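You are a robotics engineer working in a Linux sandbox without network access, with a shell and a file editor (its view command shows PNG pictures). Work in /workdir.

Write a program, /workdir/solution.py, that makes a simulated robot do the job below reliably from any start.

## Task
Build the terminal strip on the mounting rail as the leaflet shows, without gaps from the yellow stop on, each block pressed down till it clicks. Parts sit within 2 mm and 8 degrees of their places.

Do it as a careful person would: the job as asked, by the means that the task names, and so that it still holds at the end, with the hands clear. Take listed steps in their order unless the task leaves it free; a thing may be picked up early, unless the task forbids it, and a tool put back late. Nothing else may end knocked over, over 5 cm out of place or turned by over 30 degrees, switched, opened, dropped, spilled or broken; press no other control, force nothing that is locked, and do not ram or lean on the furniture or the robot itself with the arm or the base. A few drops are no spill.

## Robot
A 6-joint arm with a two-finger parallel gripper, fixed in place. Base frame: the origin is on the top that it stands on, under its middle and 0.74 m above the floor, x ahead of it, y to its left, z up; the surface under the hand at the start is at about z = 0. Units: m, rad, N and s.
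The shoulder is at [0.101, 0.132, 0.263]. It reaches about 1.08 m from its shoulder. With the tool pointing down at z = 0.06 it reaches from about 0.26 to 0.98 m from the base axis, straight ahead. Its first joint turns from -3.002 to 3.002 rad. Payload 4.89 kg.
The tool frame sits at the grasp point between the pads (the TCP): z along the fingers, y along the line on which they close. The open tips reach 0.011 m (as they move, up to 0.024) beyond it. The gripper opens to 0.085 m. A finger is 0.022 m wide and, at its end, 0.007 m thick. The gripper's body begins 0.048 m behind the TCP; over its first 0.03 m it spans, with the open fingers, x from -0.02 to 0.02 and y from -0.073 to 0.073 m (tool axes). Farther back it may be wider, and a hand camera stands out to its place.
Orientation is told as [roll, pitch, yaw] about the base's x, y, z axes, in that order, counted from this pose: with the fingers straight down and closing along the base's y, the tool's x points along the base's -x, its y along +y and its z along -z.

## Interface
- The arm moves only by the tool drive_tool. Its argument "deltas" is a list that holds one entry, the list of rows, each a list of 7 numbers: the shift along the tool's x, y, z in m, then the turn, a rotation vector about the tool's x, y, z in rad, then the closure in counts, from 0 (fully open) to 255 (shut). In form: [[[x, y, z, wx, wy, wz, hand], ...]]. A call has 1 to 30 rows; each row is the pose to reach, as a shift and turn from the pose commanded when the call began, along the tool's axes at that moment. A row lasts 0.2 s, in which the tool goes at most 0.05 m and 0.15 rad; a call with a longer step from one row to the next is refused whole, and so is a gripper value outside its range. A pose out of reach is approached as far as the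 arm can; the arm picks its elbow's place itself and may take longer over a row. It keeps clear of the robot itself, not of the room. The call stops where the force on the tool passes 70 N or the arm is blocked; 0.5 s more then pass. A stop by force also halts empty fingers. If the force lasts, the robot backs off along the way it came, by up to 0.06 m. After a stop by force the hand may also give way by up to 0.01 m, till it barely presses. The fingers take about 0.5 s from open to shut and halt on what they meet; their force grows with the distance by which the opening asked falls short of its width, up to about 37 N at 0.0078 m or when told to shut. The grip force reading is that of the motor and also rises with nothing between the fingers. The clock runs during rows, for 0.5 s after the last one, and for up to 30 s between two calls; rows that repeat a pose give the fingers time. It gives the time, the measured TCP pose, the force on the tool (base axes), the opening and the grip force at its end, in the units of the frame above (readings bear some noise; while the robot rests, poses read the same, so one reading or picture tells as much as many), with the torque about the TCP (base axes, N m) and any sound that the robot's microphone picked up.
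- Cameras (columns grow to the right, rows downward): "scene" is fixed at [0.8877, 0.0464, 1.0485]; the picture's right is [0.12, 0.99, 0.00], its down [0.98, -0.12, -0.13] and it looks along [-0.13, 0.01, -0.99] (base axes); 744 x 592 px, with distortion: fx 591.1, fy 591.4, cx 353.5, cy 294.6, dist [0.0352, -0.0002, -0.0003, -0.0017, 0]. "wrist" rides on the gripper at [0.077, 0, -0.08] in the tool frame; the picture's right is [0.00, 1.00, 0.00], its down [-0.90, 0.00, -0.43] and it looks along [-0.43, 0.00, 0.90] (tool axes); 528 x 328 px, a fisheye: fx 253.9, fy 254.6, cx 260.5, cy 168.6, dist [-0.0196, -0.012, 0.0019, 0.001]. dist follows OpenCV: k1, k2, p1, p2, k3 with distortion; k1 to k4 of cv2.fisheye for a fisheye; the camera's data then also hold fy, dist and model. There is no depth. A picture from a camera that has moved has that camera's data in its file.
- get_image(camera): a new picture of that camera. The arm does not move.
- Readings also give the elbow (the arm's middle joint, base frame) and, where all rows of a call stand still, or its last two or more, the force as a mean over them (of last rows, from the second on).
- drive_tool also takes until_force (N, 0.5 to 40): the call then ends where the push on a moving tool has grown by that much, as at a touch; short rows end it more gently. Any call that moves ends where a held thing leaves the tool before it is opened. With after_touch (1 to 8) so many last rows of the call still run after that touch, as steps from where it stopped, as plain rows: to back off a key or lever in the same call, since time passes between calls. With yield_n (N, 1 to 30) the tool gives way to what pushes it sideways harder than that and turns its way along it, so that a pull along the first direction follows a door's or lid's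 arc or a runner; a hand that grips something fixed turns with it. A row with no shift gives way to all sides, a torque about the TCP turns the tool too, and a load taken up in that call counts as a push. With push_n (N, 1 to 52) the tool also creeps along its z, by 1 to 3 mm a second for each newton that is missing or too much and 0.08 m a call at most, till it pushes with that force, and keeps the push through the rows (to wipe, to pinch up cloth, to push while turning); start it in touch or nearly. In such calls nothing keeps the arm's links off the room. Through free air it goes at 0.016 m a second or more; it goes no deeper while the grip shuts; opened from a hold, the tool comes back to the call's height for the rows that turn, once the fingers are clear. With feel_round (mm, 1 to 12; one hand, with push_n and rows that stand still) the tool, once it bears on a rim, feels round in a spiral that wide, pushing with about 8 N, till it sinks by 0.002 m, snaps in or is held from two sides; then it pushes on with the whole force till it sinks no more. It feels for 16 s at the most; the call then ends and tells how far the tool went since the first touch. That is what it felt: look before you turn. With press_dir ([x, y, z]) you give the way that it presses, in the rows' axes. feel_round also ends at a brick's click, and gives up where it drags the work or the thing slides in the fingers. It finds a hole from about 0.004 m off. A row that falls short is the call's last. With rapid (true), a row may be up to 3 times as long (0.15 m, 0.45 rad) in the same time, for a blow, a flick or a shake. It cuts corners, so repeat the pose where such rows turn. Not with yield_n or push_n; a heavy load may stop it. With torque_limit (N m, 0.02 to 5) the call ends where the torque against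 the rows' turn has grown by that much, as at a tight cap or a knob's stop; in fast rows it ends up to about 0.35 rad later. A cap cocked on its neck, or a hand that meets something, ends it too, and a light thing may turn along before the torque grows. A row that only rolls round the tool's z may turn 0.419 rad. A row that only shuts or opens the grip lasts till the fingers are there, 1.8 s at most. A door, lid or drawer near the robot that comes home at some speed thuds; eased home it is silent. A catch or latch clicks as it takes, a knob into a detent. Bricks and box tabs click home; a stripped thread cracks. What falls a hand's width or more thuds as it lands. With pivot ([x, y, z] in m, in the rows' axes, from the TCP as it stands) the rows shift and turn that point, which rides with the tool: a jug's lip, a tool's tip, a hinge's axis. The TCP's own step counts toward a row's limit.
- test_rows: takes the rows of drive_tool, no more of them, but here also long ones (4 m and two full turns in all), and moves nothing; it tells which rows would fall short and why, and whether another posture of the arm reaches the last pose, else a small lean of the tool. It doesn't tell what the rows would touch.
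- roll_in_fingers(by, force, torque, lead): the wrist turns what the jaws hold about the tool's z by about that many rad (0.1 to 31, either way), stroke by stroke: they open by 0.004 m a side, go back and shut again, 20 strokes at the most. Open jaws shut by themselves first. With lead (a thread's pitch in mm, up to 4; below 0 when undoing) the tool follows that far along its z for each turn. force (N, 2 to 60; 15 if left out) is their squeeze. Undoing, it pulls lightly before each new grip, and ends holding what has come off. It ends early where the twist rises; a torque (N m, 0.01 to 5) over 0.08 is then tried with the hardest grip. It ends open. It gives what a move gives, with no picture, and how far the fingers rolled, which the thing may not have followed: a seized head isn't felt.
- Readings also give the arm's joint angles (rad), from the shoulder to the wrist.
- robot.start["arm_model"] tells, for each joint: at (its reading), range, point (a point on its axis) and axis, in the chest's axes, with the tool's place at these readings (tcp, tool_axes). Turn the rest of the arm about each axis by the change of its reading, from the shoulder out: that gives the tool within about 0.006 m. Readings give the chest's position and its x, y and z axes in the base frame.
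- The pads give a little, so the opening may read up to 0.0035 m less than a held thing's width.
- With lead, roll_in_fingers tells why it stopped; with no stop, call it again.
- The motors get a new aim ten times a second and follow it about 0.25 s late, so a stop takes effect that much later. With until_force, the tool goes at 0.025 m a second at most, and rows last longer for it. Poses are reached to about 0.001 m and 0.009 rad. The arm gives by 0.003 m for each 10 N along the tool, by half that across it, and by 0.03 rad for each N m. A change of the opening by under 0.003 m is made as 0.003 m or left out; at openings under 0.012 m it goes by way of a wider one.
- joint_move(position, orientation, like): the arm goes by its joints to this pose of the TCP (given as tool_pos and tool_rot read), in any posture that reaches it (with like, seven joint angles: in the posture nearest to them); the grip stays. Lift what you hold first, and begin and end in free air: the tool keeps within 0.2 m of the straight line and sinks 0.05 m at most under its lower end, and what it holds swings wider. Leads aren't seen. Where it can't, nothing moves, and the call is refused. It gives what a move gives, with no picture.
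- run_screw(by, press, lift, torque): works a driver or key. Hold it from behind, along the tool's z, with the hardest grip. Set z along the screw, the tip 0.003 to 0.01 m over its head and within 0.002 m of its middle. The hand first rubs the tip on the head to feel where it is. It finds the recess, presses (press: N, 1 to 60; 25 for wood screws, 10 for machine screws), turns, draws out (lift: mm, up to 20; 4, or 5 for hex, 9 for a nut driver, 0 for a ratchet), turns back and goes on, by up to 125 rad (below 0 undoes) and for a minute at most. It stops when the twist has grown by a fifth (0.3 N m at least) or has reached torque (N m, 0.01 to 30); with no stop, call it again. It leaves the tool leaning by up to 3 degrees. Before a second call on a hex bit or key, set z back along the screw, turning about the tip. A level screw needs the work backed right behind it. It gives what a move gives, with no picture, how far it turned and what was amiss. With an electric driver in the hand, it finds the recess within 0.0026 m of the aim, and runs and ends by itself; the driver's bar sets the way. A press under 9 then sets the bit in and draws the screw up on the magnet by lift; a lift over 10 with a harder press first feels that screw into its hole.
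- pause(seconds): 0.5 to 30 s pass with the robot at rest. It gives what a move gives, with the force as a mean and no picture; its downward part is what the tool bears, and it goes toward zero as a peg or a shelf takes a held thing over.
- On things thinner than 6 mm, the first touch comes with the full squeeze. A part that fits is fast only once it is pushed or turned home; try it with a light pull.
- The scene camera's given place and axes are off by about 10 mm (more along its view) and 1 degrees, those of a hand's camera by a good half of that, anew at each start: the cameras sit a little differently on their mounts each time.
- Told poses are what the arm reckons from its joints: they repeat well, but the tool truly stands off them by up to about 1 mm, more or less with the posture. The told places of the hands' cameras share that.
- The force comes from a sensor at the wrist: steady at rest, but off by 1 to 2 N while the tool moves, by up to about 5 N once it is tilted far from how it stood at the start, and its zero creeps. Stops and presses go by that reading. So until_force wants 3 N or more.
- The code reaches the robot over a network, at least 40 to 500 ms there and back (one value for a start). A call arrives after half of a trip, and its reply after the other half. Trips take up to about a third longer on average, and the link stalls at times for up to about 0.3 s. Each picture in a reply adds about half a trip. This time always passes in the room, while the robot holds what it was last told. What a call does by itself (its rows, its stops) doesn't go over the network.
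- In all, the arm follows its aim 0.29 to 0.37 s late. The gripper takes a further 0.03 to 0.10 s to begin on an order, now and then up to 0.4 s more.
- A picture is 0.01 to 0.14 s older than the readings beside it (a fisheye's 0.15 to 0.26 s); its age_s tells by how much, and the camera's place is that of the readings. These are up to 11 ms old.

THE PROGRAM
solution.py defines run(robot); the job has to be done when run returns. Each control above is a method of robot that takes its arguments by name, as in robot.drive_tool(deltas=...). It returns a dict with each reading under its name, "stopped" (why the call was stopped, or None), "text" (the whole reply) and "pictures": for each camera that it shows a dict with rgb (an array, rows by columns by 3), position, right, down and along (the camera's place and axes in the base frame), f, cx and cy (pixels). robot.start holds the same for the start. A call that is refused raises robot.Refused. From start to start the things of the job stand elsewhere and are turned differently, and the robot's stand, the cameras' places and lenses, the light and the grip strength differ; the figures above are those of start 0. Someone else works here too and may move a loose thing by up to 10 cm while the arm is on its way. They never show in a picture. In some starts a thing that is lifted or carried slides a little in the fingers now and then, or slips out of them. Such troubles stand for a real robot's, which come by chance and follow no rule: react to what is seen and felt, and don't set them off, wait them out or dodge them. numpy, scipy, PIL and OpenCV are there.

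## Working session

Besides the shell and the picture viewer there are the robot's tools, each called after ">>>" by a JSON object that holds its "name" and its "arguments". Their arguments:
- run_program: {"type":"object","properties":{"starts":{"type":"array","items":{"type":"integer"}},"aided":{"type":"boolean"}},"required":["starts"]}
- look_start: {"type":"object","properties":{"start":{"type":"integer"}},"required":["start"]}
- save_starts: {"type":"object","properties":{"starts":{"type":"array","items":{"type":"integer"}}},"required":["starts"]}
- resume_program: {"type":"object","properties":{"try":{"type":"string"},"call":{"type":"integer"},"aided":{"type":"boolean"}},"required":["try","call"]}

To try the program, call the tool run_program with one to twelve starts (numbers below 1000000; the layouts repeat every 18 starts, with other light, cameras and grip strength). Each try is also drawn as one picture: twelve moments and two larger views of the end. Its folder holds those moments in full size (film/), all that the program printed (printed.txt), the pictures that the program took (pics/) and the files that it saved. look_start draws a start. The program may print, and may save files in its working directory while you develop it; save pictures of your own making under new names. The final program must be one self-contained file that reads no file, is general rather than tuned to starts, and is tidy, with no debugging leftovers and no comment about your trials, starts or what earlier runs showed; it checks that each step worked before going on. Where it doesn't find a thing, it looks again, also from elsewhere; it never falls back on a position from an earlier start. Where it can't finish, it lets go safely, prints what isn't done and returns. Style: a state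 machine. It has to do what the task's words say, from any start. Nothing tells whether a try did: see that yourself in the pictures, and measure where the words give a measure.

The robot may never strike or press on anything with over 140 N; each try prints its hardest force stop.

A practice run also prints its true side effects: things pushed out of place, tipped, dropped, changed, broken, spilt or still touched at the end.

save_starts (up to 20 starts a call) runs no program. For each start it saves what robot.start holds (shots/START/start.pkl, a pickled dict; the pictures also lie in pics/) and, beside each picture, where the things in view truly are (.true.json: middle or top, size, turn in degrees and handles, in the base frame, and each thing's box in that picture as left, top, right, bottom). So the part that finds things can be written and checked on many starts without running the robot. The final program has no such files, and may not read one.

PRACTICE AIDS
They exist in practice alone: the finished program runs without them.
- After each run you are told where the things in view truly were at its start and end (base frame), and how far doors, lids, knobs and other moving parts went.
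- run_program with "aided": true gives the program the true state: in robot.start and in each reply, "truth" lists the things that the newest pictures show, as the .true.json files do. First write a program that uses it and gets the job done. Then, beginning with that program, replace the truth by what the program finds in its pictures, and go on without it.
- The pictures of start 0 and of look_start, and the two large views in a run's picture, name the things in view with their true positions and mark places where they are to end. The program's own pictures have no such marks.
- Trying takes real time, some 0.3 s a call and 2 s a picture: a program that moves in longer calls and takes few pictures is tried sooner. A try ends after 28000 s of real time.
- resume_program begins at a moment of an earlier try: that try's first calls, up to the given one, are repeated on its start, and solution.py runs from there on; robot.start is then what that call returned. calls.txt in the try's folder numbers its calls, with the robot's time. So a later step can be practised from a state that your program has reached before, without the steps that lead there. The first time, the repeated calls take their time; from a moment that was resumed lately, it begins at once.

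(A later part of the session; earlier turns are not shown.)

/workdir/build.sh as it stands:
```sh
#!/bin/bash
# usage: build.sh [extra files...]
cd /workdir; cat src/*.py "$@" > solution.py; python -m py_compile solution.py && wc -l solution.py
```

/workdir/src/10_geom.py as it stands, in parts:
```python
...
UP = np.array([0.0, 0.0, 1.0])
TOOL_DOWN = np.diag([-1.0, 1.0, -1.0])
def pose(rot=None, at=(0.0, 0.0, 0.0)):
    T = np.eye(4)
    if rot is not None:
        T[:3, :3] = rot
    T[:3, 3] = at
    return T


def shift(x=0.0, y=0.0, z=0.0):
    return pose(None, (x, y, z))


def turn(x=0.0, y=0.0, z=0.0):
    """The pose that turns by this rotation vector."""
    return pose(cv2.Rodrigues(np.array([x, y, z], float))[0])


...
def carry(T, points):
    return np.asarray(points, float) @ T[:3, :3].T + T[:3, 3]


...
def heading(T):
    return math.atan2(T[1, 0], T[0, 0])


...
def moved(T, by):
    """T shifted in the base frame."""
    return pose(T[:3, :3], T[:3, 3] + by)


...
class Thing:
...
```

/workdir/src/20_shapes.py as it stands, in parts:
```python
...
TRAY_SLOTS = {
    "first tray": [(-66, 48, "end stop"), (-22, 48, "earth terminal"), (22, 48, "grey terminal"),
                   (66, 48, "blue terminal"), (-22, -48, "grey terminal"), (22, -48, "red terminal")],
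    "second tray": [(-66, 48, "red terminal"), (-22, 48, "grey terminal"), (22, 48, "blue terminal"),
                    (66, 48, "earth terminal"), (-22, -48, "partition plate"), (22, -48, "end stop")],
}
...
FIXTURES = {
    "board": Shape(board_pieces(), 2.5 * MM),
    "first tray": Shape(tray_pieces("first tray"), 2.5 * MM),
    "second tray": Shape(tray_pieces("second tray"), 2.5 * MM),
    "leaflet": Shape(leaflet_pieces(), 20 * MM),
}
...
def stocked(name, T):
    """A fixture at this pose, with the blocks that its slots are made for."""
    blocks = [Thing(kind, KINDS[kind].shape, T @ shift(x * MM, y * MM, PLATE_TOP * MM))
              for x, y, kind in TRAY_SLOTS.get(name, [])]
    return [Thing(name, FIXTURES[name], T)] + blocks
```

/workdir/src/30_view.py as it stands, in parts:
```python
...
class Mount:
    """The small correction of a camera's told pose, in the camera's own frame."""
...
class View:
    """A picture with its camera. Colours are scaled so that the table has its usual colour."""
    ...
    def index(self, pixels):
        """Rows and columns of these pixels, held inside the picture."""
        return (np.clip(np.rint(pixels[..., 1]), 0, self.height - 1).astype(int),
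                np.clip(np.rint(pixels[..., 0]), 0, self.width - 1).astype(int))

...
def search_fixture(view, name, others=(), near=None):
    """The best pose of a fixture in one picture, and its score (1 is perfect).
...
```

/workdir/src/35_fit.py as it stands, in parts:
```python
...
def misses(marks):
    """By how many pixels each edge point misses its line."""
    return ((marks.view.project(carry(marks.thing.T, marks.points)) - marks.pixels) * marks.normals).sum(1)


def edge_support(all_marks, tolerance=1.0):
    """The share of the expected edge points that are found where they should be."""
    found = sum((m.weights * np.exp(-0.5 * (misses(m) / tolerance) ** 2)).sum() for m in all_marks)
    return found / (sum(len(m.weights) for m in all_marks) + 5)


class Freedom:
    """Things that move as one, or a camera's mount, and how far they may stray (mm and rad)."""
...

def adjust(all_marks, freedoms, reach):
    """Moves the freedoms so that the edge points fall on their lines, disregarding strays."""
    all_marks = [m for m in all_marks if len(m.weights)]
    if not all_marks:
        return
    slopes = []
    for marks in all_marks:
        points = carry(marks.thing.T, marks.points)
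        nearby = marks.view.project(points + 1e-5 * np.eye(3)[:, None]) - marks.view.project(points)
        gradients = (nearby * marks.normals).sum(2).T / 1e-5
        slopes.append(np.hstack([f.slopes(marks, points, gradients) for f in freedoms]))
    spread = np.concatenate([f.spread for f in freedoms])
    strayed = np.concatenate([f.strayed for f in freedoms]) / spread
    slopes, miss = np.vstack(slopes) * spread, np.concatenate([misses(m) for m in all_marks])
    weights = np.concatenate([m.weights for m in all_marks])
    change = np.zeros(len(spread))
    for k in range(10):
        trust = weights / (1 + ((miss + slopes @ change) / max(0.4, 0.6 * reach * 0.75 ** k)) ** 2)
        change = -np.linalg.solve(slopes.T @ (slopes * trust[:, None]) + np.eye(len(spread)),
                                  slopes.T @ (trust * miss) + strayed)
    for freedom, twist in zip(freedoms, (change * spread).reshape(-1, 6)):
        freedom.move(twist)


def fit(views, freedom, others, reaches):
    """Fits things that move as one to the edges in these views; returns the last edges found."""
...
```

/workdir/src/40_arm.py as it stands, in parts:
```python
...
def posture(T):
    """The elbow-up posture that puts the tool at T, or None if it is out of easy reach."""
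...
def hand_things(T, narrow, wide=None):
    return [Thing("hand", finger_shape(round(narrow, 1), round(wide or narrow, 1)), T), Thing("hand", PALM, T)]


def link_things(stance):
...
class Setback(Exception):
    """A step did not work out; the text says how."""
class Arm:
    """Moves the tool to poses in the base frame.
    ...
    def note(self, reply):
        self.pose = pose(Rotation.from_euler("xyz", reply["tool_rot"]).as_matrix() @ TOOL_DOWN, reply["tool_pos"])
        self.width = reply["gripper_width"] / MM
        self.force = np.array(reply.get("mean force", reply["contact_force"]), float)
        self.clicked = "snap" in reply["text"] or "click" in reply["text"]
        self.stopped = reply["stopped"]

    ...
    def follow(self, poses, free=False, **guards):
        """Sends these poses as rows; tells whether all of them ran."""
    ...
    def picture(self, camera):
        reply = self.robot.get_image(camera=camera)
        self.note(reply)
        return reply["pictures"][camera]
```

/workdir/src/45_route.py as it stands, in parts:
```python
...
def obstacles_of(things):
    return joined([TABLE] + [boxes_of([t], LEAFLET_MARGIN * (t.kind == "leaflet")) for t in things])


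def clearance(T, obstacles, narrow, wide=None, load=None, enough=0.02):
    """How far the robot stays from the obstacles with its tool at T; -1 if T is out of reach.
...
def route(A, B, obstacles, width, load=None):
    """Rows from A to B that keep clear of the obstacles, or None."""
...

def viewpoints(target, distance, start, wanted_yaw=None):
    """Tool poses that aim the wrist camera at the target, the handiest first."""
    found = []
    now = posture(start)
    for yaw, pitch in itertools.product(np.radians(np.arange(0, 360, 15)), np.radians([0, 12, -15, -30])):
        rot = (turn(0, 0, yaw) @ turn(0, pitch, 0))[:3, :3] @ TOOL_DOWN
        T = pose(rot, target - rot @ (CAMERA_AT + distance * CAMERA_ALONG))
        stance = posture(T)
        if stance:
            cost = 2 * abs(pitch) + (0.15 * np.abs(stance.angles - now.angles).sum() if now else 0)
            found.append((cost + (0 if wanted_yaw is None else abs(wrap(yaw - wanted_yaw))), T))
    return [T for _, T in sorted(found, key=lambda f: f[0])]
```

```bash
cd /workdir; cat > src/60_cell.py <<'EOF'
# --------------------------------------------------- what is known of the table

LEAST_MATCH = 0.5       # of a fixture's colours with a picture
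LEAST_SUPPORT = 0.4     # of a fixture's edges by a picture
PARK_REACH, PARK_HEIGHT = 0.36, 0.38


def measure_fixture(view, name, T, others):
    """Finds a fixture near T in this view alone. Returns its fitted things and their edges, or None."""
    T, score = search_fixture(view, name, near=T)
    things = stocked(name, T)
    marks = fit([view], Freedom(things, 10, (0.02, 0.02, 0.05)), others, (6, 4, 2.5, 1.5))
    print("measure", name, round(score, 2), round(edge_support(marks), 2))
    return (things, marks) if score > 0.8 * LEAST_MATCH and edge_support(marks) > LEAST_SUPPORT else None


class Cell:
    """The arm, its cameras, and the things on the table as last seen."""

    def __init__(self, robot):
        self.arm = Arm(robot)
        self.mounts = {"scene": Mount(), "wrist": Mount()}
        self.fixtures = {}
        self.loose = []
        self.built = {}
        self.held = None
        self.views = []

    def things(self, without=None):
        return [t for t in [*self.fixtures.values(), *self.built.values(), *self.loose] if t is not without]

    def look(self, camera="wrist"):
        picture = self.arm.picture(camera)
        robot = hand_things(self.arm.pose, self.arm.width)
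        stance = posture(self.arm.pose)
        if camera == "scene" and stance:
            robot += link_things(stance)
        return View(picture, self.mounts[camera], robot)

    def travel(self, goals):
        """Goes through free air to the first of these poses that a clear way leads to."""
        obstacles = obstacles_of(self.things())
        for goal in goals:
            if clearance(goal, obstacles, self.arm.width, load=self.held) > 0:
                rows = route(self.arm.aim, goal, obstacles, self.arm.width, self.held)
                if rows:
                    if not self.arm.follow(rows + rows[-1:], free=True):
                        raise Setback(f"the move was stopped: {self.arm.stopped}")
                    return
        raise Setback("no clear way leads there")

    def look_at(self, target, distance, yaw=None):
        obstacles = obstacles_of(self.things())
        self.travel(T for far in (distance, distance + 0.05, distance + 0.12)
                    for T in viewpoints(target, far, self.arm.aim, yaw)
                    if clearance(T, obstacles, self.arm.width) >= 0.02)
        return self.look()

    def park(self, swing=0.0):
        """Lifts the hand and draws it back, out of the scene camera's way."""
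        here = self.arm.aim
        self.travel([moved(here, UP * max(0.0, PARK_HEIGHT - here[2, 3])), here] if not self.fixtures else [here])
        bearing = math.atan2(here[1, 3], here[0, 3]) + swing
        self.travel([turn(0, 0, bearing) @ pose(TOOL_DOWN, (PARK_REACH, 0, PARK_HEIGHT))])

    def sight_fixtures(self, view):
        """Notes roughly where the fixtures stand that this view shows and that are still missing."""
        for name in ("first tray", "second tray", "board", "leaflet"):
            if name not in self.fixtures:
                T, score = search_fixture(view, name, self.things())
                print("sight", name, round(score, 2))
                if score > LEAST_MATCH:
                    self.fixtures[name] = Thing(name, FIXTURES[name], T)

    def measure_board(self):
        """Looks at the board from all round. This fixes its pose and the wrist camera's mount."""
        board, mount = self.fixtures["board"], Freedom([self.mounts["wrist"]], 8, 0.015)
        stand = Freedom([board], (40, 40, 1), (0.002, 0.002, 0.1))
        yaw, all_marks = heading(board.T), []
        for distance, along, facing in ((0.3, 0, None), (0.2, 0.02, 0), (0.19, 0, 0.5), (0.2, -0.02, 1),
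                                        (0.19, 0, -0.5), (0.16, 0.03, 0)):
            view = self.look_at(carry(board.T, (along, 0, 0.02)), distance,
                                None if facing is None else yaw + facing * math.pi)
            found = measure_fixture(view, "board", board.T, [])
            if found:
                self.views.append(view)
                all_marks.append(found[1][0]._replace(thing=board))
                for reach in (40, 10, 3, 1):
                    adjust(all_marks, [stand, mount], reach)
                print("  board", board.T[:3, 3], heading(board.T), self.mounts["wrist"].T[:3, 3], edge_support(all_marks))
        if len(all_marks) < 4 or edge_support(all_marks) < LEAST_SUPPORT:
            del self.fixtures["board"]
            raise Setback("the board is not where it seemed to be")

    def measure_tray(self, name):
        tray = self.fixtures[name]
        views = []
        for facing in (0.5, -0.5):
            view = self.look_at(tray.middle, 0.26, heading(tray.T) + facing * math.pi)
            found = measure_fixture(view, name, tray.T, [])
            if found:
                views.append(view)
                tray.T = shift(*found[0][0].T[:2, 3]) @ turn(0, 0, heading(found[0][0].T))
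        if not views:
            del self.fixtures[name]
            raise Setback(f"the {name} is not where it seemed to be")
        things = stocked(name, tray.T)
        fit(views, Freedom(things, (5, 5, 1), (0.002, 0.002, 0.03)), [], (4, 2.5, 1.5))
        tray.T = things[0].T
        self.loose += things[1:]
        self.views += views

    def align_scene_camera(self, view):
        """Corrects the scene camera's mount by the measured fixtures, then places the leaflet anew."""
        all_marks = []
        for name in ("board", *TRAY_SLOTS):
            T = self.fixtures[name].T
            found = measure_fixture(view, name, T, [])
            if found:
                all_marks += [m._replace(thing=thing) for m, thing in zip(found[1], stocked(name, T))]
        mount = Freedom([view.mount], 20, 0.03)
        for reach in (40, 10, 3, 1):
            adjust(all_marks, [mount], reach)
        print("scene", view.mount.T[:3, 3], edge_support(all_marks))
        leaflet = self.fixtures["leaflet"]
        leaflet.T = search_fixture(view, "leaflet", near=leaflet.T)[0]
EOF
cat > dev/r_survey.py <<'EOF'

import pickle, time
def run(robot):
    t0=time.time()
    log=[]; orig=robot.get_image
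    def gi(camera):
        r=orig(camera=camera); log.append((camera,{k:v for k,v in r.items() if k!='text'})); return r
    class R:
        start=robot.start; get_image=staticmethod(gi); drive_tool=staticmethod(robot.drive_tool)
    c=Cell(R)
    try:
        c.park(); v=c.look('scene'); c.sight_fixtures(v)
        c.measure_board(); c.measure_tray('first tray'); c.measure_tray('second tray'); c.align_scene_camera(v)
        n=len(log); small={}
        for cam,r in log:
            for t in r['truth']:
                if 'jumper' in t['name'] or 'marker' in t['name']: small[(t['name'],round(t['centre'][0],2),round(t['centre'][1],2))]=t
        for t in small.values():
            v1=c.look_at(np.array(t['centre']),0.17); y=heading(c.arm.aim@pose(TOOL_DOWN))
            c.look_at(np.array(t['centre']),0.17,y+1.6)
    except Setback as e: print('SETBACK',e)
    pickle.dump(dict(log=log,fix={k:t.T for k,t in c.fixtures.items()},mounts={k:m.T for k,m in c.mounts.items()}),open('survey.pkl','wb'))
    print('cpu',time.process_time(),'wall',time.time()-t0)
EOF
./build.sh dev/r_survey.py
```

```text
1142 solution.py
```

>>> {"name": "run_program", "arguments": {"starts": [13], "aided": true}}

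```text
start 13: the program crashed; ended at 4 s after 3 calls; force stops 0; side effects: none; picture: runs/011_start13/film.png
truly, at the start (base frame, m): jumper bridge middle [0.881, -0.265, 0.014], turned -52.0 degrees; white group marker middle [0.848, -0.445, 0.013], turned 114.0 degrees; jumper bridge middle [0.499, -0.375, 0.022], turned 113.0 degrees; yellow group marker middle [0.509, -0.427, 0.015], turned 135.0 degrees; end stop middle [0.807, -0.509, 0.03], turned 159.0 degrees; grey terminal middle [0.725, -0.478, 0.033], turned 159.0 degrees; grey terminal middle [0.8, -0.404, 0.033], turned 159.0 degrees; grey terminal middle [0.239, -0.476, 0.033], turned 146.0 degrees; earth terminal middle [0.766, -0.494, 0.033], turned 159.0 degrees; partition plate middle [0.293, -0.397, 0.037], turned 146.0 degrees; red terminal middle [0.759, -0.388, 0.033], turned 159.0 degrees; red terminal middle [0.276, -0.501, 0.033], turned 146.0 degrees; blue terminal middle [0.684, -0.462, 0.033], turned 159.0 degrees; blue terminal middle [0.203, -0.451, 0.033], turned 146.0 degrees; earth terminal middle [0.167, -0.426, 0.033], turned 146.0 degrees; end stop middle [0.257, -0.372, 0.03], turned 146.0 degrees
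truly, at the end (base frame, m): jumper bridge middle [0.881, -0.265, 0.014], turned -52.0 degrees; white group marker middle [0.848, -0.445, 0.013], turned 114.0 degrees; jumper bridge middle [0.499, -0.375, 0.022], turned 113.0 degrees; yellow group marker middle [0.509, -0.427, 0.015], turned 135.0 degrees; end stop middle [0.807, -0.509, 0.03], turned 159.0 degrees; grey terminal middle [0.725, -0.478, 0.033], turned 159.0 degrees; grey terminal middle [0.8, -0.404, 0.033], turned 159.0 degrees; grey terminal middle [0.239, -0.476, 0.033], turned 146.0 degrees; earth terminal middle [0.766, -0.494, 0.033], turned 159.0 degrees; partition plate middle [0.293, -0.397, 0.037], turned 146.0 degrees; red terminal middle [0.759, -0.388, 0.033], turned 159.0 degrees; red terminal middle [0.276, -0.501, 0.033], turned 146.0 degrees; blue terminal middle [0.684, -0.462, 0.033], turned 159.0 degrees; blue terminal middle [0.203, -0.451, 0.033], turned 146.0 degrees; earth terminal middle [0.167, -0.426, 0.033], turned 146.0 degrees; end stop middle [0.257, -0.372, 0.03], turned 146.0 degrees
Traceback (most recent call last):
  File "solution.py", line 1131, in run
    c.park(); v=c.look('scene'); c.sight_fixtures(v)
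                ~~~~~~^^^^^^^^^
  File "solution.py", line 1026, in look
    picture = self.arm.picture(camera)
  File "solution.py", line 917, in picture
    self.note(reply)
    ~~~~~~~~~^^^^^^^
  File "solution.py", line 870, in note
    self.pose = pose(Rotation.from_euler("xyz", reply["tool_rot"]).as_matrix() @ TOOL_DOWN, reply["tool_pos"])
                                                ~~~~~^^^^^^^^^^^^
KeyError: 'tool_rot'
```

```bash
cd /workdir; python - <<'EOF'
p='/workdir/src/40_arm.py'; s=open(p).read()
s=s.replace('''        reply = self.robot.get_image(camera=camera)
        self.note(reply)
        return reply["pictures"][camera]
''','''        return self.robot.get_image(camera=camera)["pictures"][camera]
''')
open(p,'w').write(s)
p='/workdir/dev/r_survey.py'; s=open(p).read()
s=s.replace("log.append((camera,{k:v for k,v in r.items() if k!='text'}))","log.append((camera,dict(r,pose=c.arm.pose,width=c.arm.width)))")
open(p,'w').write(s)
EOF
./build.sh dev/r_survey.py
```

```text
1140 solution.py
```

>>> {"name": "run_program", "arguments": {"starts": [13], "aided": true}}

```text
start 13: the program ran to its end; ended at 104 s after 41 calls; force stops 0; side effects: none; picture: runs/012_start13/film.png
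truly, at the start (base frame, m): jumper bridge middle [0.881, -0.265, 0.014], turned -52.0 degrees; white group marker middle [0.848, -0.445, 0.013], turned 114.0 degrees; jumper bridge middle [0.499, -0.375, 0.022], turned 113.0 degrees; yellow group marker middle [0.509, -0.427, 0.015], turned 135.0 degrees; end stop middle [0.807, -0.509, 0.03], turned 159.0 degrees; grey terminal middle [0.725, -0.478, 0.033], turned 159.0 degrees; grey terminal middle [0.8, -0.404, 0.033], turned 159.0 degrees; grey terminal middle [0.239, -0.476, 0.033], turned 146.0 degrees; earth terminal middle [0.766, -0.494, 0.033], turned 159.0 degrees; partition plate middle [0.293, -0.397, 0.037], turned 146.0 degrees; red terminal middle [0.759, -0.388, 0.033], turned 159.0 degrees; red terminal middle [0.276, -0.501, 0.033], turned 146.0 degrees; blue terminal middle [0.684, -0.462, 0.033], turned 159.0 degrees; blue terminal middle [0.203, -0.451, 0.033], turned 146.0 degrees; earth terminal middle [0.167, -0.426, 0.033], turned 146.0 degrees; end stop middle [0.257, -0.372, 0.03], turned 146.0 degrees
truly, at the end (base frame, m): jumper bridge middle [0.881, -0.265, 0.014], turned -52.0 degrees; white group marker middle [0.848, -0.445, 0.013], turned 114.0 degrees; jumper bridge middle [0.499, -0.375, 0.022], turned 113.0 degrees; yellow group marker middle [0.509, -0.427, 0.015], turned 135.0 degrees; end stop middle [0.807, -0.509, 0.03], turned 159.0 degrees; grey terminal middle [0.725, -0.478, 0.033], turned 159.0 degrees; grey terminal middle [0.8, -0.404, 0.033], turned 159.0 degrees; grey terminal middle [0.239, -0.476, 0.033], turned 146.0 degrees; earth terminal middle [0.766, -0.494, 0.033], turned 159.0 degrees; partition plate middle [0.293, -0.397, 0.037], turned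 146.0 degrees; red terminal middle [0.759, -0.388, 0.033], turned 159.0 degrees; red terminal middle [0.276, -0.501, 0.033], turned 146.0 degrees; blue terminal middle [0.684, -0.462, 0.033], turned 159.0 degrees; blue terminal middle [0.203, -0.451, 0.033], turned 146.0 degrees; earth terminal middle [0.167, -0.426, 0.033], turned 146.0 degrees; end stop middle [0.257, -0.372, 0.03], turned 146.0 degrees
sight first tray 0.75
sight second tray 0.65
sight board 0.71
sight leaflet 0.72
measure board 0.69 0.95
  board [ 5.01697975e-01 -3.45346495e-01 -9.42299790e-05] 3.133985466936108 [-0.00099235  0.0026387  -0.00542393] 0.954116817966453
measure board 0.64 0.95
  board [ 4.99893578e-01 -3.40757320e-01 -1.27682615e-04] 3.1364747070680394 [ 0.00243768  0.00209526 -0.00804516] 0.9508465410493818
measure board 0.64 0.9
  board [ 4.99948992e-01 -3.40668819e-01 -1.41365956e-04] 3.13670076511789 [ 0.00216713  0.00226098 -0.0086017 ] 0.9294273646467288
measure board 0.62 0.92
  board [ 4.99760062e-01 -3.40264610e-01 -1.06086460e-04] -3.13468478535984 [ 0.00078541  0.00143403 -0.00867727] 0.9210948179250866
measure board 0.58 0.9
  board [ 4.99645173e-01 -3.40306941e-01 -1.15771076e-04] -3.1347141024973983 [ 0.00081901  0.00162292 -0.00874884] 0.9150090910396472
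measure board 0.58 0.94
  board [ 4.99685944e-01 -3.40272119e-01 -3.38378345e-05] -3.1403709528704935 [ 0.00116919  0.00212781 -0.00890232] 0.9131518508676796
measure first tray 0.7 0.86
measure first tray 0.73 0.85
measure second tray 0.67 0.88
measure second tray 0.77 0.86
measure board 0.71 0.94
measure first tray 0.75 0.93
measure second tray 0.66 0.9
scene [ 0.00737523  0.00596796 -0.00382255] 0.9253147538083201
cpu 10.501716821 wall 39.43733072280884
```

```bash
cd /workdir; python - <<'EOF'
p='/workdir/src/35_fit.py'; s=open(p).read()
s=s.replace("def adjust(all_marks, freedoms, reach):","def adjust(all_marks, freedoms, reach, finest=0.4):").replace("max(0.4, 0.6 * reach * 0.75 ** k)","max(finest, 0.6 * reach * 0.75 ** k)")
s=s.replace('''def edge_support(''','''def vouched(marks, thing):
    """The marks that fit their own picture, handed over to another estimate of the same thing."""
    return marks._replace(thing=thing, weights=marks.weights / (1 + (misses(marks) / 0.6) ** 2))


def edge_support(''')
open(p,'w').write(s)
p='/workdir/src/45_route.py'; s=open(p).read()
s=s.replace("def viewpoints(target, distance, start, wanted_yaw=None):","def viewpoints(target, distance, start, wanted_yaw=None, wanted_pitch=0.0):")
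s=s.replace("np.radians([0, 12, -15, -30])","(0.0, 0.22, 0.44, -0.26, -0.52)").replace("2 * abs(pitch) +","2 * abs(pitch - wanted_pitch) +")
open(p,'w').write(s)
p='/workdir/src/60_cell.py'; s=open(p).read()
s=s.replace("def look_at(self, target, distance, yaw=None):","def look_at(self, target, distance, yaw=None, pitch=0.0):").replace("self.arm.aim, yaw)","self.arm.aim, yaw, pitch)")
a=s.index("        for distance, along, facing in"); b=s.index("            found = measure_fixture(view, \"board\"")
s=s[:a]+'''        for distance, along, facing, pitch in BOARD_VIEWS:
            view = self.look_at(carry(board.T, (along, 0, 0.02)), distance, yaw + facing * math.pi, pitch)
'''+s[b:]
s=s.replace('''PARK_REACH, PARK_HEIGHT = 0.36, 0.38
''','''PARK_REACH, PARK_HEIGHT = 0.36, 0.38
# Distance, aim along the board, facing (in half turns) and pitch of the views of the board.
BOARD_VIEWS = [(0.3, 0, 0.5, 0), (0.2, -0.06, 0, 0), (0.2, 0.06, 0, 0.44), (0.19, 0.06, 0.5, -0.26),
               (0.2, 0.06, 1, 0), (0.2, -0.06, 1, 0.44), (0.19, -0.06, -0.5, -0.26)]
''')
s=s.replace('''                all_marks.append(found[1][0]._replace(thing=board))
                for reach in (40, 10, 3, 1):
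                    adjust(all_marks, [stand, mount], reach)
''','''                all_marks.append(vouched(found[1][0], board))
                for reach in (60, 20, 10):
                    adjust(all_marks, [stand, mount], reach, finest=3)
''')
s=s.replace("all_marks += [m._replace(thing=thing) for m, thing in zip(found[1], stocked(name, T))]","all_marks += map(vouched, found[1], stocked(name, T))")
s=s.replace('''        for reach in (40, 10, 3, 1):
            adjust(all_marks, [mount], reach)
''','''        for reach in (60, 20, 10):
            adjust(all_marks, [mount], reach, finest=2)
''')
open(p,'w').write(s)
p='/workdir/dev/r_survey.py'; s=open(p).read()
s=s.replace("import pickle, time\n","""import pickle, time, builtins
np.set_printoptions(suppress=True,precision=4,linewidth=160)
LOG=open('log.txt','w')
def print(*a): builtins.print(*a,file=LOG,flush=True)
""").replace("print('SETBACK',e)","builtins.print('SETBACK',e)")
open(p,'w').write(s)
EOF
./build.sh dev/r_survey.py
```

```text
1149 solution.py
```

>>> {"name": "run_program", "arguments": {"starts": [0,1,9,12,13,16,17,20,21,26], "aided": true}}

```text
start 0: the program ran to its end; ended at 104 s after 43 calls; force stops 0; side effects: none; picture: runs/013_start0/film.png
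truly, at the start (base frame, m): jumper bridge middle [0.441, -0.195, 0.014], turned 70.0 degrees; white group marker middle [0.646, -0.019, 0.009], turned 57.0 degrees; jumper bridge middle [0.767, 0.192, 0.014], turned -69.0 degrees; yellow group marker middle [0.885, 0.421, 0.015], turned -147.0 degrees; end stop middle [0.482, -0.122, 0.03], turned 57.0 degrees; grey terminal middle [0.531, -0.049, 0.033], turned 57.0 degrees; grey terminal middle [0.587, -0.138, 0.033], turned 57.0 degrees; grey terminal middle [0.796, 0.316, 0.033], turned 45.0 degrees; earth terminal middle [0.507, -0.085, 0.033], turned 57.0 degrees; partition plate middle [0.863, 0.247, 0.037], turned 45.0 degrees; red terminal middle [0.611, -0.102, 0.033], turned 57.0 degrees; red terminal middle [0.765, 0.285, 0.033], turned 45.0 degrees; blue terminal middle [0.555, -0.012, 0.033], turned 57.0 degrees; blue terminal middle [0.827, 0.347, 0.033], turned 45.0 degrees; earth terminal middle [0.859, 0.377, 0.033], turned 45.0 degrees; end stop middle [0.895, 0.278, 0.03], turned 45.0 degrees
truly, at the end (base frame, m): jumper bridge middle [0.441, -0.195, 0.014], turned 70.0 degrees; white group marker middle [0.646, -0.019, 0.009], turned 57.0 degrees; jumper bridge middle [0.767, 0.192, 0.014], turned -69.0 degrees; yellow group marker middle [0.885, 0.421, 0.015], turned -147.0 degrees; end stop middle [0.482, -0.122, 0.03], turned 57.0 degrees; grey terminal middle [0.531, -0.049, 0.033], turned 57.0 degrees; grey terminal middle [0.587, -0.138, 0.033], turned 57.0 degrees; grey terminal middle [0.796, 0.316, 0.033], turned 45.0 degrees; earth terminal middle [0.507, -0.085, 0.033], turned 57.0 degrees; partition plate middle [0.863, 0.247, 0.037], turned 45.0 degrees; red terminal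 middle [0.611, -0.102, 0.033], turned 57.0 degrees; red terminal middle [0.765, 0.285, 0.033], turned 45.0 degrees; blue terminal middle [0.555, -0.012, 0.033], turned 57.0 degrees; blue terminal middle [0.827, 0.347, 0.033], turned 45.0 degrees; earth terminal middle [0.859, 0.377, 0.033], turned 45.0 degrees; end stop middle [0.895, 0.278, 0.03], turned 45.0 degrees

start 1: the program ran to its end; ended at 96 s after 42 calls; force stops 0; side effects: none; picture: runs/013_start1/film.png
truly, at the start (base frame, m): jumper bridge middle [0.755, 0.691, 0.011], turned 35.0 degrees; white group marker middle [0.643, 0.452, 0.015], turned -167.0 degrees; jumper bridge middle [0.416, 0.248, 0.014], turned -36.0 degrees; yellow group marker middle [0.482, 0.301, 0.013], turned 135.0 degrees; end stop middle [0.705, 0.661, 0.03], turned -134.0 degrees; grey terminal middle [0.644, 0.598, 0.033], turned -134.0 degrees; grey terminal middle [0.605, 0.696, 0.033], turned -134.0 degrees; grey terminal middle [0.363, 0.161, 0.033], turned -157.0 degrees; earth terminal middle [0.674, 0.63, 0.033], turned -134.0 degrees; partition plate middle [0.326, 0.249, 0.037], turned -157.0 degrees; red terminal middle [0.574, 0.664, 0.033], turned -134.0 degrees; red terminal middle [0.404, 0.178, 0.033], turned -157.0 degrees; blue terminal middle [0.613, 0.566, 0.033], turned -134.0 degrees; blue terminal middle [0.323, 0.144, 0.033], turned -157.0 degrees; earth terminal middle [0.282, 0.127, 0.033], turned -157.0 degrees; end stop middle [0.286, 0.232, 0.03], turned -157.0 degrees
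truly, at the end (base frame, m): jumper bridge middle [0.755, 0.691, 0.011], turned 35.0 degrees; white group marker middle [0.643, 0.452, 0.015], turned -167.0 degrees; jumper bridge middle [0.416, 0.248, 0.014], turned -36.0 degrees; yellow group marker middle [0.482, 0.301, 0.013], turned 135.0 degrees; end stop middle [0.705, 0.661, 0.03], turned -134.0 degrees; grey terminal middle [0.644, 0.598, 0.033], turned -134.0 degrees; grey terminal middle [0.605, 0.696, 0.033], turned -134.0 degrees; grey terminal middle [0.363, 0.161, 0.033], turned -157.0 degrees; earth terminal middle [0.674, 0.63, 0.033], turned -134.0 degrees; partition plate middle [0.326, 0.249, 0.037], turned -157.0 degrees; red terminal middle [0.574, 0.664, 0.033], turned -134.0 degrees; red terminal middle [0.404, 0.178, 0.033], turned -157.0 degrees; blue terminal middle [0.613, 0.566, 0.033], turned -134.0 degrees; blue terminal middle [0.323, 0.144, 0.033], turned -157.0 degrees; earth terminal middle [0.282, 0.127, 0.033], turned -157.0 degrees; end stop middle [0.286, 0.232, 0.03], turned -157.0 degrees

start 9: the program ran to its end; ended at 96 s after 42 calls; force stops 0; side effects: none; picture: runs/013_start9/film.png
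truly, at the start (base frame, m): jumper bridge middle [0.668, 0.66, 0.014], turned 80.0 degrees; white group marker middle [0.865, 0.527, 0.015], turned 107.0 degrees; jumper bridge middle [0.518, 0.449, 0.014], turned 32.0 degrees; yellow group marker middle [0.63, 0.371, 0.013], turned 142.0 degrees; end stop middle [0.787, 0.549, 0.03], turned -133.0 degrees; grey terminal middle [0.727, 0.485, 0.033], turned -133.0 degrees; grey terminal middle [0.686, 0.583, 0.033], turned -133.0 degrees; grey terminal middle [0.523, 0.143, 0.033], turned -108.0 degrees; earth terminal middle [0.757, 0.517, 0.033], turned -133.0 degrees; partition plate middle [0.432, 0.172, 0.037], turned -108.0 degrees; red terminal middle [0.656, 0.55, 0.033], turned -133.0 degrees; red terminal middle [0.536, 0.185, 0.033], turned -108.0 degrees; blue terminal middle [0.697, 0.453, 0.033], turned -133.0 degrees; blue terminal middle [0.509, 0.101, 0.033], turned -108.0 degrees; earth terminal middle [0.496, 0.059, 0.033], turned -108.0 degrees; end stop middle [0.418, 0.13, 0.03], turned -108.0 degrees
truly, at the end (base frame, m): jumper bridge middle [0.668, 0.66, 0.014], turned 80.0 degrees; white group marker middle [0.865, 0.527, 0.015], turned 107.0 degrees; jumper bridge middle [0.518, 0.449, 0.014], turned 32.0 degrees; yellow group marker middle [0.63, 0.371, 0.013], turned 142.0 degrees; end stop middle [0.787, 0.549, 0.03], turned -133.0 degrees; grey terminal middle [0.727, 0.485, 0.033], turned -133.0 degrees; grey terminal middle [0.686, 0.583, 0.033], turned -133.0 degrees; grey terminal middle [0.523, 0.143, 0.033], turned -108.0 degrees; earth terminal middle [0.757, 0.517, 0.033], turned -133.0 degrees; partition plate middle [0.432, 0.172, 0.037], turned -108.0 degrees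; red terminal middle [0.656, 0.55, 0.033], turned -133.0 degrees; red terminal middle [0.536, 0.185, 0.033], turned -108.0 degrees; blue terminal middle [0.697, 0.453, 0.033], turned -133.0 degrees; blue terminal middle [0.509, 0.101, 0.033], turned -108.0 degrees; earth terminal middle [0.496, 0.059, 0.033], turned -108.0 degrees; end stop middle [0.418, 0.13, 0.03], turned -108.0 degrees

start 12: the program ran to its end; ended at 111 s after 43 calls; force stops 0; side effects: none; picture: runs/013_start12/film.png
truly, at the start (base frame, m): jumper bridge middle [0.496, -0.352, 0.004], turned -139.0 degrees; white group marker middle [0.573, -0.458, 0.015], turned -170.0 degrees; jumper bridge middle [1.036, -0.228, 0.014], turned 20.0 degrees; yellow group marker middle [0.541, -0.282, 0.013], turned 26.0 degrees; end stop middle [0.3, -0.284, 0.03], turned -5.0 degrees; grey terminal middle [0.387, -0.291, 0.033], turned -5.0 degrees; grey terminal middle [0.336, -0.383, 0.033], turned -5.0 degrees; grey terminal middle [0.872, -0.172, 0.033], turned 3.0 degrees; earth terminal middle [0.344, -0.288, 0.033], turned -5.0 degrees; partition plate middle [0.877, -0.267, 0.037], turned 3.0 degrees; red terminal middle [0.38, -0.387, 0.033], turned -5.0 degrees; red terminal middle [0.828, -0.174, 0.033], turned 3.0 degrees; blue terminal middle [0.431, -0.295, 0.033], turned -5.0 degrees; blue terminal middle [0.916, -0.169, 0.033], turned 3.0 degrees; earth terminal middle [0.96, -0.167, 0.033], turned 3.0 degrees; end stop middle [0.921, -0.265, 0.03], turned 3.0 degrees
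truly, at the end (base frame, m): jumper bridge middle [0.496, -0.352, 0.004], turned -139.0 degrees; white group marker middle [0.573, -0.458, 0.015], turned -170.0 degrees; jumper bridge middle [1.036, -0.228, 0.014], turned 20.0 degrees; yellow group marker middle [0.541, -0.282, 0.013], turned 26.0 degrees; end stop middle [0.3, -0.284, 0.03], turned -5.0 degrees; grey terminal middle [0.387, -0.291, 0.033], turned -5.0 degrees; grey terminal middle [0.336, -0.383, 0.033], turned -5.0 degrees; grey terminal middle [0.872, -0.172, 0.033], turned 3.0 degrees; earth terminal middle [0.344, -0.288, 0.033], turned -5.0 degrees; partition plate middle [0.877, -0.267, 0.037], turned 3.0 degrees; red terminal middle [0.38, -0.387, 0.033], turned -5.0 degrees; red terminal middle [0.828, -0.174, 0.033], turned 3.0 degrees; blue terminal middle [0.431, -0.295, 0.033], turned -5.0 degrees; blue terminal middle [0.916, -0.169, 0.033], turned 3.0 degrees; earth terminal middle [0.96, -0.167, 0.033], turned 3.0 degrees; end stop middle [0.921, -0.265, 0.03], turned 3.0 degrees

start 13: the program ran to its end; ended at 102 s after 42 calls; force stops 0; side effects: none; picture: runs/013_start13/film.png
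truly, at the start (base frame, m): jumper bridge middle [0.881, -0.265, 0.014], turned -52.0 degrees; white group marker middle [0.848, -0.445, 0.013], turned 114.0 degrees; jumper bridge middle [0.499, -0.375, 0.022], turned 113.0 degrees; yellow group marker middle [0.509, -0.427, 0.015], turned 135.0 degrees; end stop middle [0.807, -0.509, 0.03], turned 159.0 degrees; grey terminal middle [0.725, -0.478, 0.033], turned 159.0 degrees; grey terminal middle [0.8, -0.404, 0.033], turned 159.0 degrees; grey terminal middle [0.239, -0.476, 0.033], turned 146.0 degrees; earth terminal middle [0.766, -0.494, 0.033], turned 159.0 degrees; partition plate middle [0.293, -0.397, 0.037], turned 146.0 degrees; red terminal middle [0.759, -0.388, 0.033], turned 159.0 degrees; red terminal middle [0.276, -0.501, 0.033], turned 146.0 degrees; blue terminal middle [0.684, -0.462, 0.033], turned 159.0 degrees; blue terminal middle [0.203, -0.451, 0.033], turned 146.0 degrees; earth terminal middle [0.167, -0.426, 0.033], turned 146.0 degrees; end stop middle [0.257, -0.372, 0.03], turned 146.0 degrees
truly, at the end (base frame, m): jumper bridge middle [0.881, -0.265, 0.014], turned -52.0 degrees; white group marker middle [0.848, -0.445, 0.013], turned 114.0 degrees; jumper bridge middle [0.499, -0.375, 0.022], turned 113.0 degrees; yellow group marker middle [0.509, -0.427, 0.015], turned 135.0 degrees; end stop middle [0.807, -0.509, 0.03], turned 159.0 degrees; grey terminal middle [0.725, -0.478, 0.033], turned 159.0 degrees; grey terminal middle [0.8, -0.404, 0.033], turned 159.0 degrees; grey terminal middle [0.239, -0.476, 0.033], turned 146.0 degrees; earth terminal middle [0.766, -0.494, 0.033], turned 159.0 degrees; partition plate middle [0.293, -0.397, 0.037], turned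 146.0 degrees; red terminal middle [0.759, -0.388, 0.033], turned 159.0 degrees; red terminal middle [0.276, -0.501, 0.033], turned 146.0 degrees; blue terminal middle [0.684, -0.462, 0.033], turned 159.0 degrees; blue terminal middle [0.203, -0.451, 0.033], turned 146.0 degrees; earth terminal middle [0.167, -0.426, 0.033], turned 146.0 degrees; end stop middle [0.257, -0.372, 0.03], turned 146.0 degrees

start 16: the program ran to its end; ended at 99 s after 42 calls; force stops 0; side effects: none; picture: runs/013_start16/film.png
truly, at the start (base frame, m): jumper bridge middle [0.713, 0.687, 0.014], turned 1.0 degrees; white group marker middle [0.644, 0.322, 0.005], turned 133.0 degrees; jumper bridge middle [0.593, 0.133, 0.014], turned 170.0 degrees; yellow group marker middle [0.266, 0.283, 0.015], turned 64.0 degrees; end stop middle [0.834, 0.505, 0.03], turned -151.0 degrees; grey terminal middle [0.757, 0.462, 0.033], turned -151.0 degrees; grey terminal middle [0.748, 0.567, 0.033], turned -151.0 degrees; grey terminal middle [0.527, 0.125, 0.033], turned -120.0 degrees; earth terminal middle [0.795, 0.483, 0.033], turned -151.0 degrees; partition plate middle [0.444, 0.174, 0.037], turned -120.0 degrees; red terminal middle [0.71, 0.546, 0.033], turned -151.0 degrees; red terminal middle [0.549, 0.163, 0.033], turned -120.0 degrees; blue terminal middle [0.719, 0.44, 0.033], turned -151.0 degrees; blue terminal middle [0.504, 0.088, 0.033], turned -120.0 degrees; earth terminal middle [0.482, 0.05, 0.033], turned -120.0 degrees; end stop middle [0.422, 0.136, 0.03], turned -120.0 degrees
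truly, at the end (base frame, m): jumper bridge middle [0.713, 0.687, 0.014], turned 1.0 degrees; white group marker middle [0.644, 0.322, 0.005], turned 133.0 degrees; jumper bridge middle [0.593, 0.133, 0.014], turned 170.0 degrees; yellow group marker middle [0.266, 0.283, 0.015], turned 64.0 degrees; end stop middle [0.834, 0.505, 0.03], turned -151.0 degrees; grey terminal middle [0.757, 0.462, 0.033], turned -151.0 degrees; grey terminal middle [0.748, 0.567, 0.033], turned -151.0 degrees; grey terminal middle [0.527, 0.125, 0.033], turned -120.0 degrees; earth terminal middle [0.795, 0.483, 0.033], turned -151.0 degrees; partition plate middle [0.444, 0.174, 0.037], turned -120.0 degrees; red terminal middle [0.71, 0.546, 0.033], turned -151.0 degrees; red terminal middle [0.549, 0.163, 0.033], turned -120.0 degrees; blue terminal middle [0.719, 0.44, 0.033], turned -151.0 degrees; blue terminal middle [0.504, 0.088, 0.033], turned -120.0 degrees; earth terminal middle [0.482, 0.05, 0.033], turned -120.0 degrees; end stop middle [0.422, 0.136, 0.03], turned -120.0 degrees

start 17: the program ran to its end; ended at 102 s after 43 calls; force stops 0; side effects: none; picture: runs/013_start17/film.png
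truly, at the start (base frame, m): jumper bridge middle [0.472, 0.129, 0.011], turned -15.0 degrees; white group marker middle [0.675, 0.027, 0.015], turned -9.0 degrees; jumper bridge middle [0.601, -0.247, 0.014], turned 91.0 degrees; yellow group marker middle [0.546, -0.22, 0.015], turned -11.0 degrees; end stop middle [0.513, 0.09, 0.03], turned -39.0 degrees; grey terminal middle [0.581, 0.034, 0.033], turned -39.0 degrees; grey terminal middle [0.487, -0.012, 0.033], turned -39.0 degrees; grey terminal middle [0.927, -0.253, 0.033], turned -33.0 degrees; earth terminal middle [0.547, 0.062, 0.033], turned -39.0 degrees; partition plate middle [0.874, -0.333, 0.037], turned -33.0 degrees; red terminal middle [0.521, -0.04, 0.033], turned -39.0 degrees; red terminal middle [0.89, -0.229, 0.033], turned -33.0 degrees; blue terminal middle [0.615, 0.006, 0.033], turned -39.0 degrees; blue terminal middle [0.964, -0.276, 0.033], turned -33.0 degrees; earth terminal middle [1.0, -0.3, 0.033], turned -33.0 degrees; end stop middle [0.911, -0.357, 0.03], turned -33.0 degrees
truly, at the end (base frame, m): jumper bridge middle [0.472, 0.129, 0.011], turned -15.0 degrees; white group marker middle [0.675, 0.027, 0.015], turned -9.0 degrees; jumper bridge middle [0.601, -0.247, 0.014], turned 91.0 degrees; yellow group marker middle [0.546, -0.22, 0.015], turned -11.0 degrees; end stop middle [0.513, 0.09, 0.03], turned -39.0 degrees; grey terminal middle [0.581, 0.034, 0.033], turned -39.0 degrees; grey terminal middle [0.487, -0.012, 0.033], turned -39.0 degrees; grey terminal middle [0.927, -0.253, 0.033], turned -33.0 degrees; earth terminal middle [0.547, 0.062, 0.033], turned -39.0 degrees; partition plate middle [0.874, -0.333, 0.037], turned -33.0 degrees; red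 terminal middle [0.521, -0.04, 0.033], turned -39.0 degrees; red terminal middle [0.89, -0.229, 0.033], turned -33.0 degrees; blue terminal middle [0.615, 0.006, 0.033], turned -39.0 degrees; blue terminal middle [0.964, -0.276, 0.033], turned -33.0 degrees; earth terminal middle [1.0, -0.3, 0.033], turned -33.0 degrees; end stop middle [0.911, -0.357, 0.03], turned -33.0 degrees

start 20: the program ran to its end; ended at 99 s after 42 calls; force stops 0; side effects: none; picture: runs/013_start20/film.png
truly, at the start (base frame, m): jumper bridge middle [0.848, -0.43, 0.014], turned 35.0 degrees; white group marker middle [0.446, -0.436, 0.015], turned 72.0 degrees; jumper bridge middle [0.381, -0.223, 0.014], turned 178.0 degrees; yellow group marker middle [0.573, -0.271, 0.015], turned -137.0 degrees; end stop middle [0.798, -0.488, 0.03], turned 170.0 degrees; grey terminal middle [0.712, -0.473, 0.033], turned 170.0 degrees; grey terminal middle [0.771, -0.386, 0.033], turned 170.0 degrees; grey terminal middle [0.247, -0.512, 0.033], turned 170.0 degrees; earth terminal middle [0.755, -0.48, 0.033], turned 170.0 degrees; partition plate middle [0.263, -0.418, 0.037], turned 170.0 degrees; red terminal middle [0.728, -0.378, 0.033], turned 170.0 degrees; red terminal middle [0.29, -0.52, 0.033], turned 170.0 degrees; blue terminal middle [0.668, -0.465, 0.033], turned 170.0 degrees; blue terminal middle [0.204, -0.505, 0.033], turned 170.0 degrees; earth terminal middle [0.16, -0.497, 0.033], turned 170.0 degrees; end stop middle [0.22, -0.41, 0.03], turned 170.0 degrees
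truly, at the end (base frame, m): jumper bridge middle [0.848, -0.43, 0.014], turned 35.0 degrees; white group marker middle [0.446, -0.436, 0.015], turned 72.0 degrees; jumper bridge middle [0.381, -0.223, 0.014], turned 178.0 degrees; yellow group marker middle [0.573, -0.271, 0.015], turned -137.0 degrees; end stop middle [0.798, -0.488, 0.03], turned 170.0 degrees; grey terminal middle [0.712, -0.473, 0.033], turned 170.0 degrees; grey terminal middle [0.771, -0.386, 0.033], turned 170.0 degrees; grey terminal middle [0.247, -0.512, 0.033], turned 170.0 degrees; earth terminal middle [0.755, -0.48, 0.033], turned 170.0 degrees; partition plate middle [0.263, -0.418, 0.037], turned 170.0 degrees; red terminal middle [0.728, -0.378, 0.033], turned 170.0 degrees; red terminal middle [0.29, -0.52, 0.033], turned 170.0 degrees; blue terminal middle [0.668, -0.465, 0.033], turned 170.0 degrees; blue terminal middle [0.204, -0.505, 0.033], turned 170.0 degrees; earth terminal middle [0.16, -0.497, 0.033], turned 170.0 degrees; end stop middle [0.22, -0.41, 0.03], turned 170.0 degrees

start 21: the program ran to its end; ended at 111 s after 42 calls; force stops 0; side effects: none; picture: runs/013_start21/film.png
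truly, at the start (base frame, m): jumper bridge middle [0.683, 0.667, 0.022], turned 177.0 degrees; white group marker middle [0.657, 0.374, 0.015], turned -10.0 degrees; jumper bridge middle [0.406, 0.356, 0.014], turned 151.0 degrees; yellow group marker middle [0.532, 0.306, 0.015], turned 21.0 degrees; end stop middle [0.739, 0.608, 0.03], turned -120.0 degrees; grey terminal middle [0.695, 0.531, 0.033], turned -120.0 degrees; grey terminal middle [0.633, 0.617, 0.033], turned -120.0 degrees; grey terminal middle [0.389, 0.196, 0.033], turned -136.0 degrees; earth terminal middle [0.717, 0.569, 0.033], turned -120.0 degrees; partition plate middle [0.323, 0.266, 0.037], turned -136.0 degrees; red terminal middle [0.612, 0.578, 0.033], turned -120.0 degrees; red terminal middle [0.421, 0.226, 0.033], turned -136.0 degrees; blue terminal middle [0.673, 0.493, 0.033], turned -120.0 degrees; blue terminal middle [0.357, 0.166, 0.033], turned -136.0 degrees; earth terminal middle [0.325, 0.135, 0.033], turned -136.0 degrees; end stop middle [0.291, 0.235, 0.03], turned -136.0 degrees
truly, at the end (base frame, m): jumper bridge middle [0.683, 0.667, 0.022], turned 177.0 degrees; white group marker middle [0.657, 0.374, 0.015], turned -10.0 degrees; jumper bridge middle [0.406, 0.356, 0.014], turned 151.0 degrees; yellow group marker middle [0.532, 0.306, 0.015], turned 21.0 degrees; end stop middle [0.739, 0.608, 0.03], turned -120.0 degrees; grey terminal middle [0.695, 0.531, 0.033], turned -120.0 degrees; grey terminal middle [0.633, 0.617, 0.033], turned -120.0 degrees; grey terminal middle [0.389, 0.196, 0.033], turned -136.0 degrees; earth terminal middle [0.717, 0.569, 0.033], turned -120.0 degrees; partition plate middle [0.323, 0.266, 0.037], turned -136.0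 degrees; red terminal middle [0.612, 0.578, 0.033], turned -120.0 degrees; red terminal middle [0.421, 0.226, 0.033], turned -136.0 degrees; blue terminal middle [0.673, 0.493, 0.033], turned -120.0 degrees; blue terminal middle [0.357, 0.166, 0.033], turned -136.0 degrees; earth terminal middle [0.325, 0.135, 0.033], turned -136.0 degrees; end stop middle [0.291, 0.235, 0.03], turned -136.0 degrees

start 26: the program ran to its end; ended at 111 s after 42 calls; force stops 0; side effects: none; picture: runs/013_start26/film.png
truly, at the start (base frame, m): jumper bridge middle [0.699, 0.386, 0.014], turned -32.0 degrees; white group marker middle [0.555, 0.503, 0.015], turned 44.0 degrees; jumper bridge middle [0.448, 0.347, 0.014], turned 129.0 degrees; yellow group marker middle [0.607, 0.237, 0.015], turned -146.0 degrees; end stop middle [0.727, 0.615, 0.03], turned -142.0 degrees; grey terminal middle [0.657, 0.561, 0.033], turned -142.0 degrees; grey terminal middle [0.633, 0.663, 0.033], turned -142.0 degrees; grey terminal middle [0.439, 0.133, 0.033], turned -154.0 degrees; earth terminal middle [0.692, 0.588, 0.033], turned -142.0 degrees; partition plate middle [0.397, 0.22, 0.037], turned -154.0 degrees; red terminal middle [0.598, 0.636, 0.033], turned -142.0 degrees; red terminal middle [0.478, 0.152, 0.033], turned -154.0 degrees; blue terminal middle [0.623, 0.534, 0.033], turned -142.0 degrees; blue terminal middle [0.399, 0.114, 0.033], turned -154.0 degrees; earth terminal middle [0.359, 0.095, 0.033], turned -154.0 degrees; end stop middle [0.358, 0.201, 0.03], turned -154.0 degrees
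truly, at the end (base frame, m): jumper bridge middle [0.699, 0.386, 0.014], turned -32.0 degrees; white group marker middle [0.555, 0.503, 0.015], turned 44.0 degrees; jumper bridge middle [0.448, 0.347, 0.014], turned 129.0 degrees; yellow group marker middle [0.607, 0.237, 0.015], turned -146.0 degrees; end stop middle [0.727, 0.615, 0.03], turned -142.0 degrees; grey terminal middle [0.657, 0.561, 0.033], turned -142.0 degrees; grey terminal middle [0.633, 0.663, 0.033], turned -142.0 degrees; grey terminal middle [0.439, 0.133, 0.033], turned -154.0 degrees; earth terminal middle [0.692, 0.588, 0.033], turned -142.0 degrees; partition plate middle [0.397, 0.22, 0.037], turned -154.0 degrees; red terminal middle [0.598, 0.636, 0.033], turned -142.0 degrees; red terminal middle [0.478, 0.152, 0.033], turned -154.0 degrees; blue terminal middle [0.623, 0.534, 0.033], turned -142.0 degrees; blue terminal middle [0.399, 0.114, 0.033], turned -154.0 degrees; earth terminal middle [0.359, 0.095, 0.033], turned -154.0 degrees; end stop middle [0.358, 0.201, 0.03], turned -154.0 degrees
```

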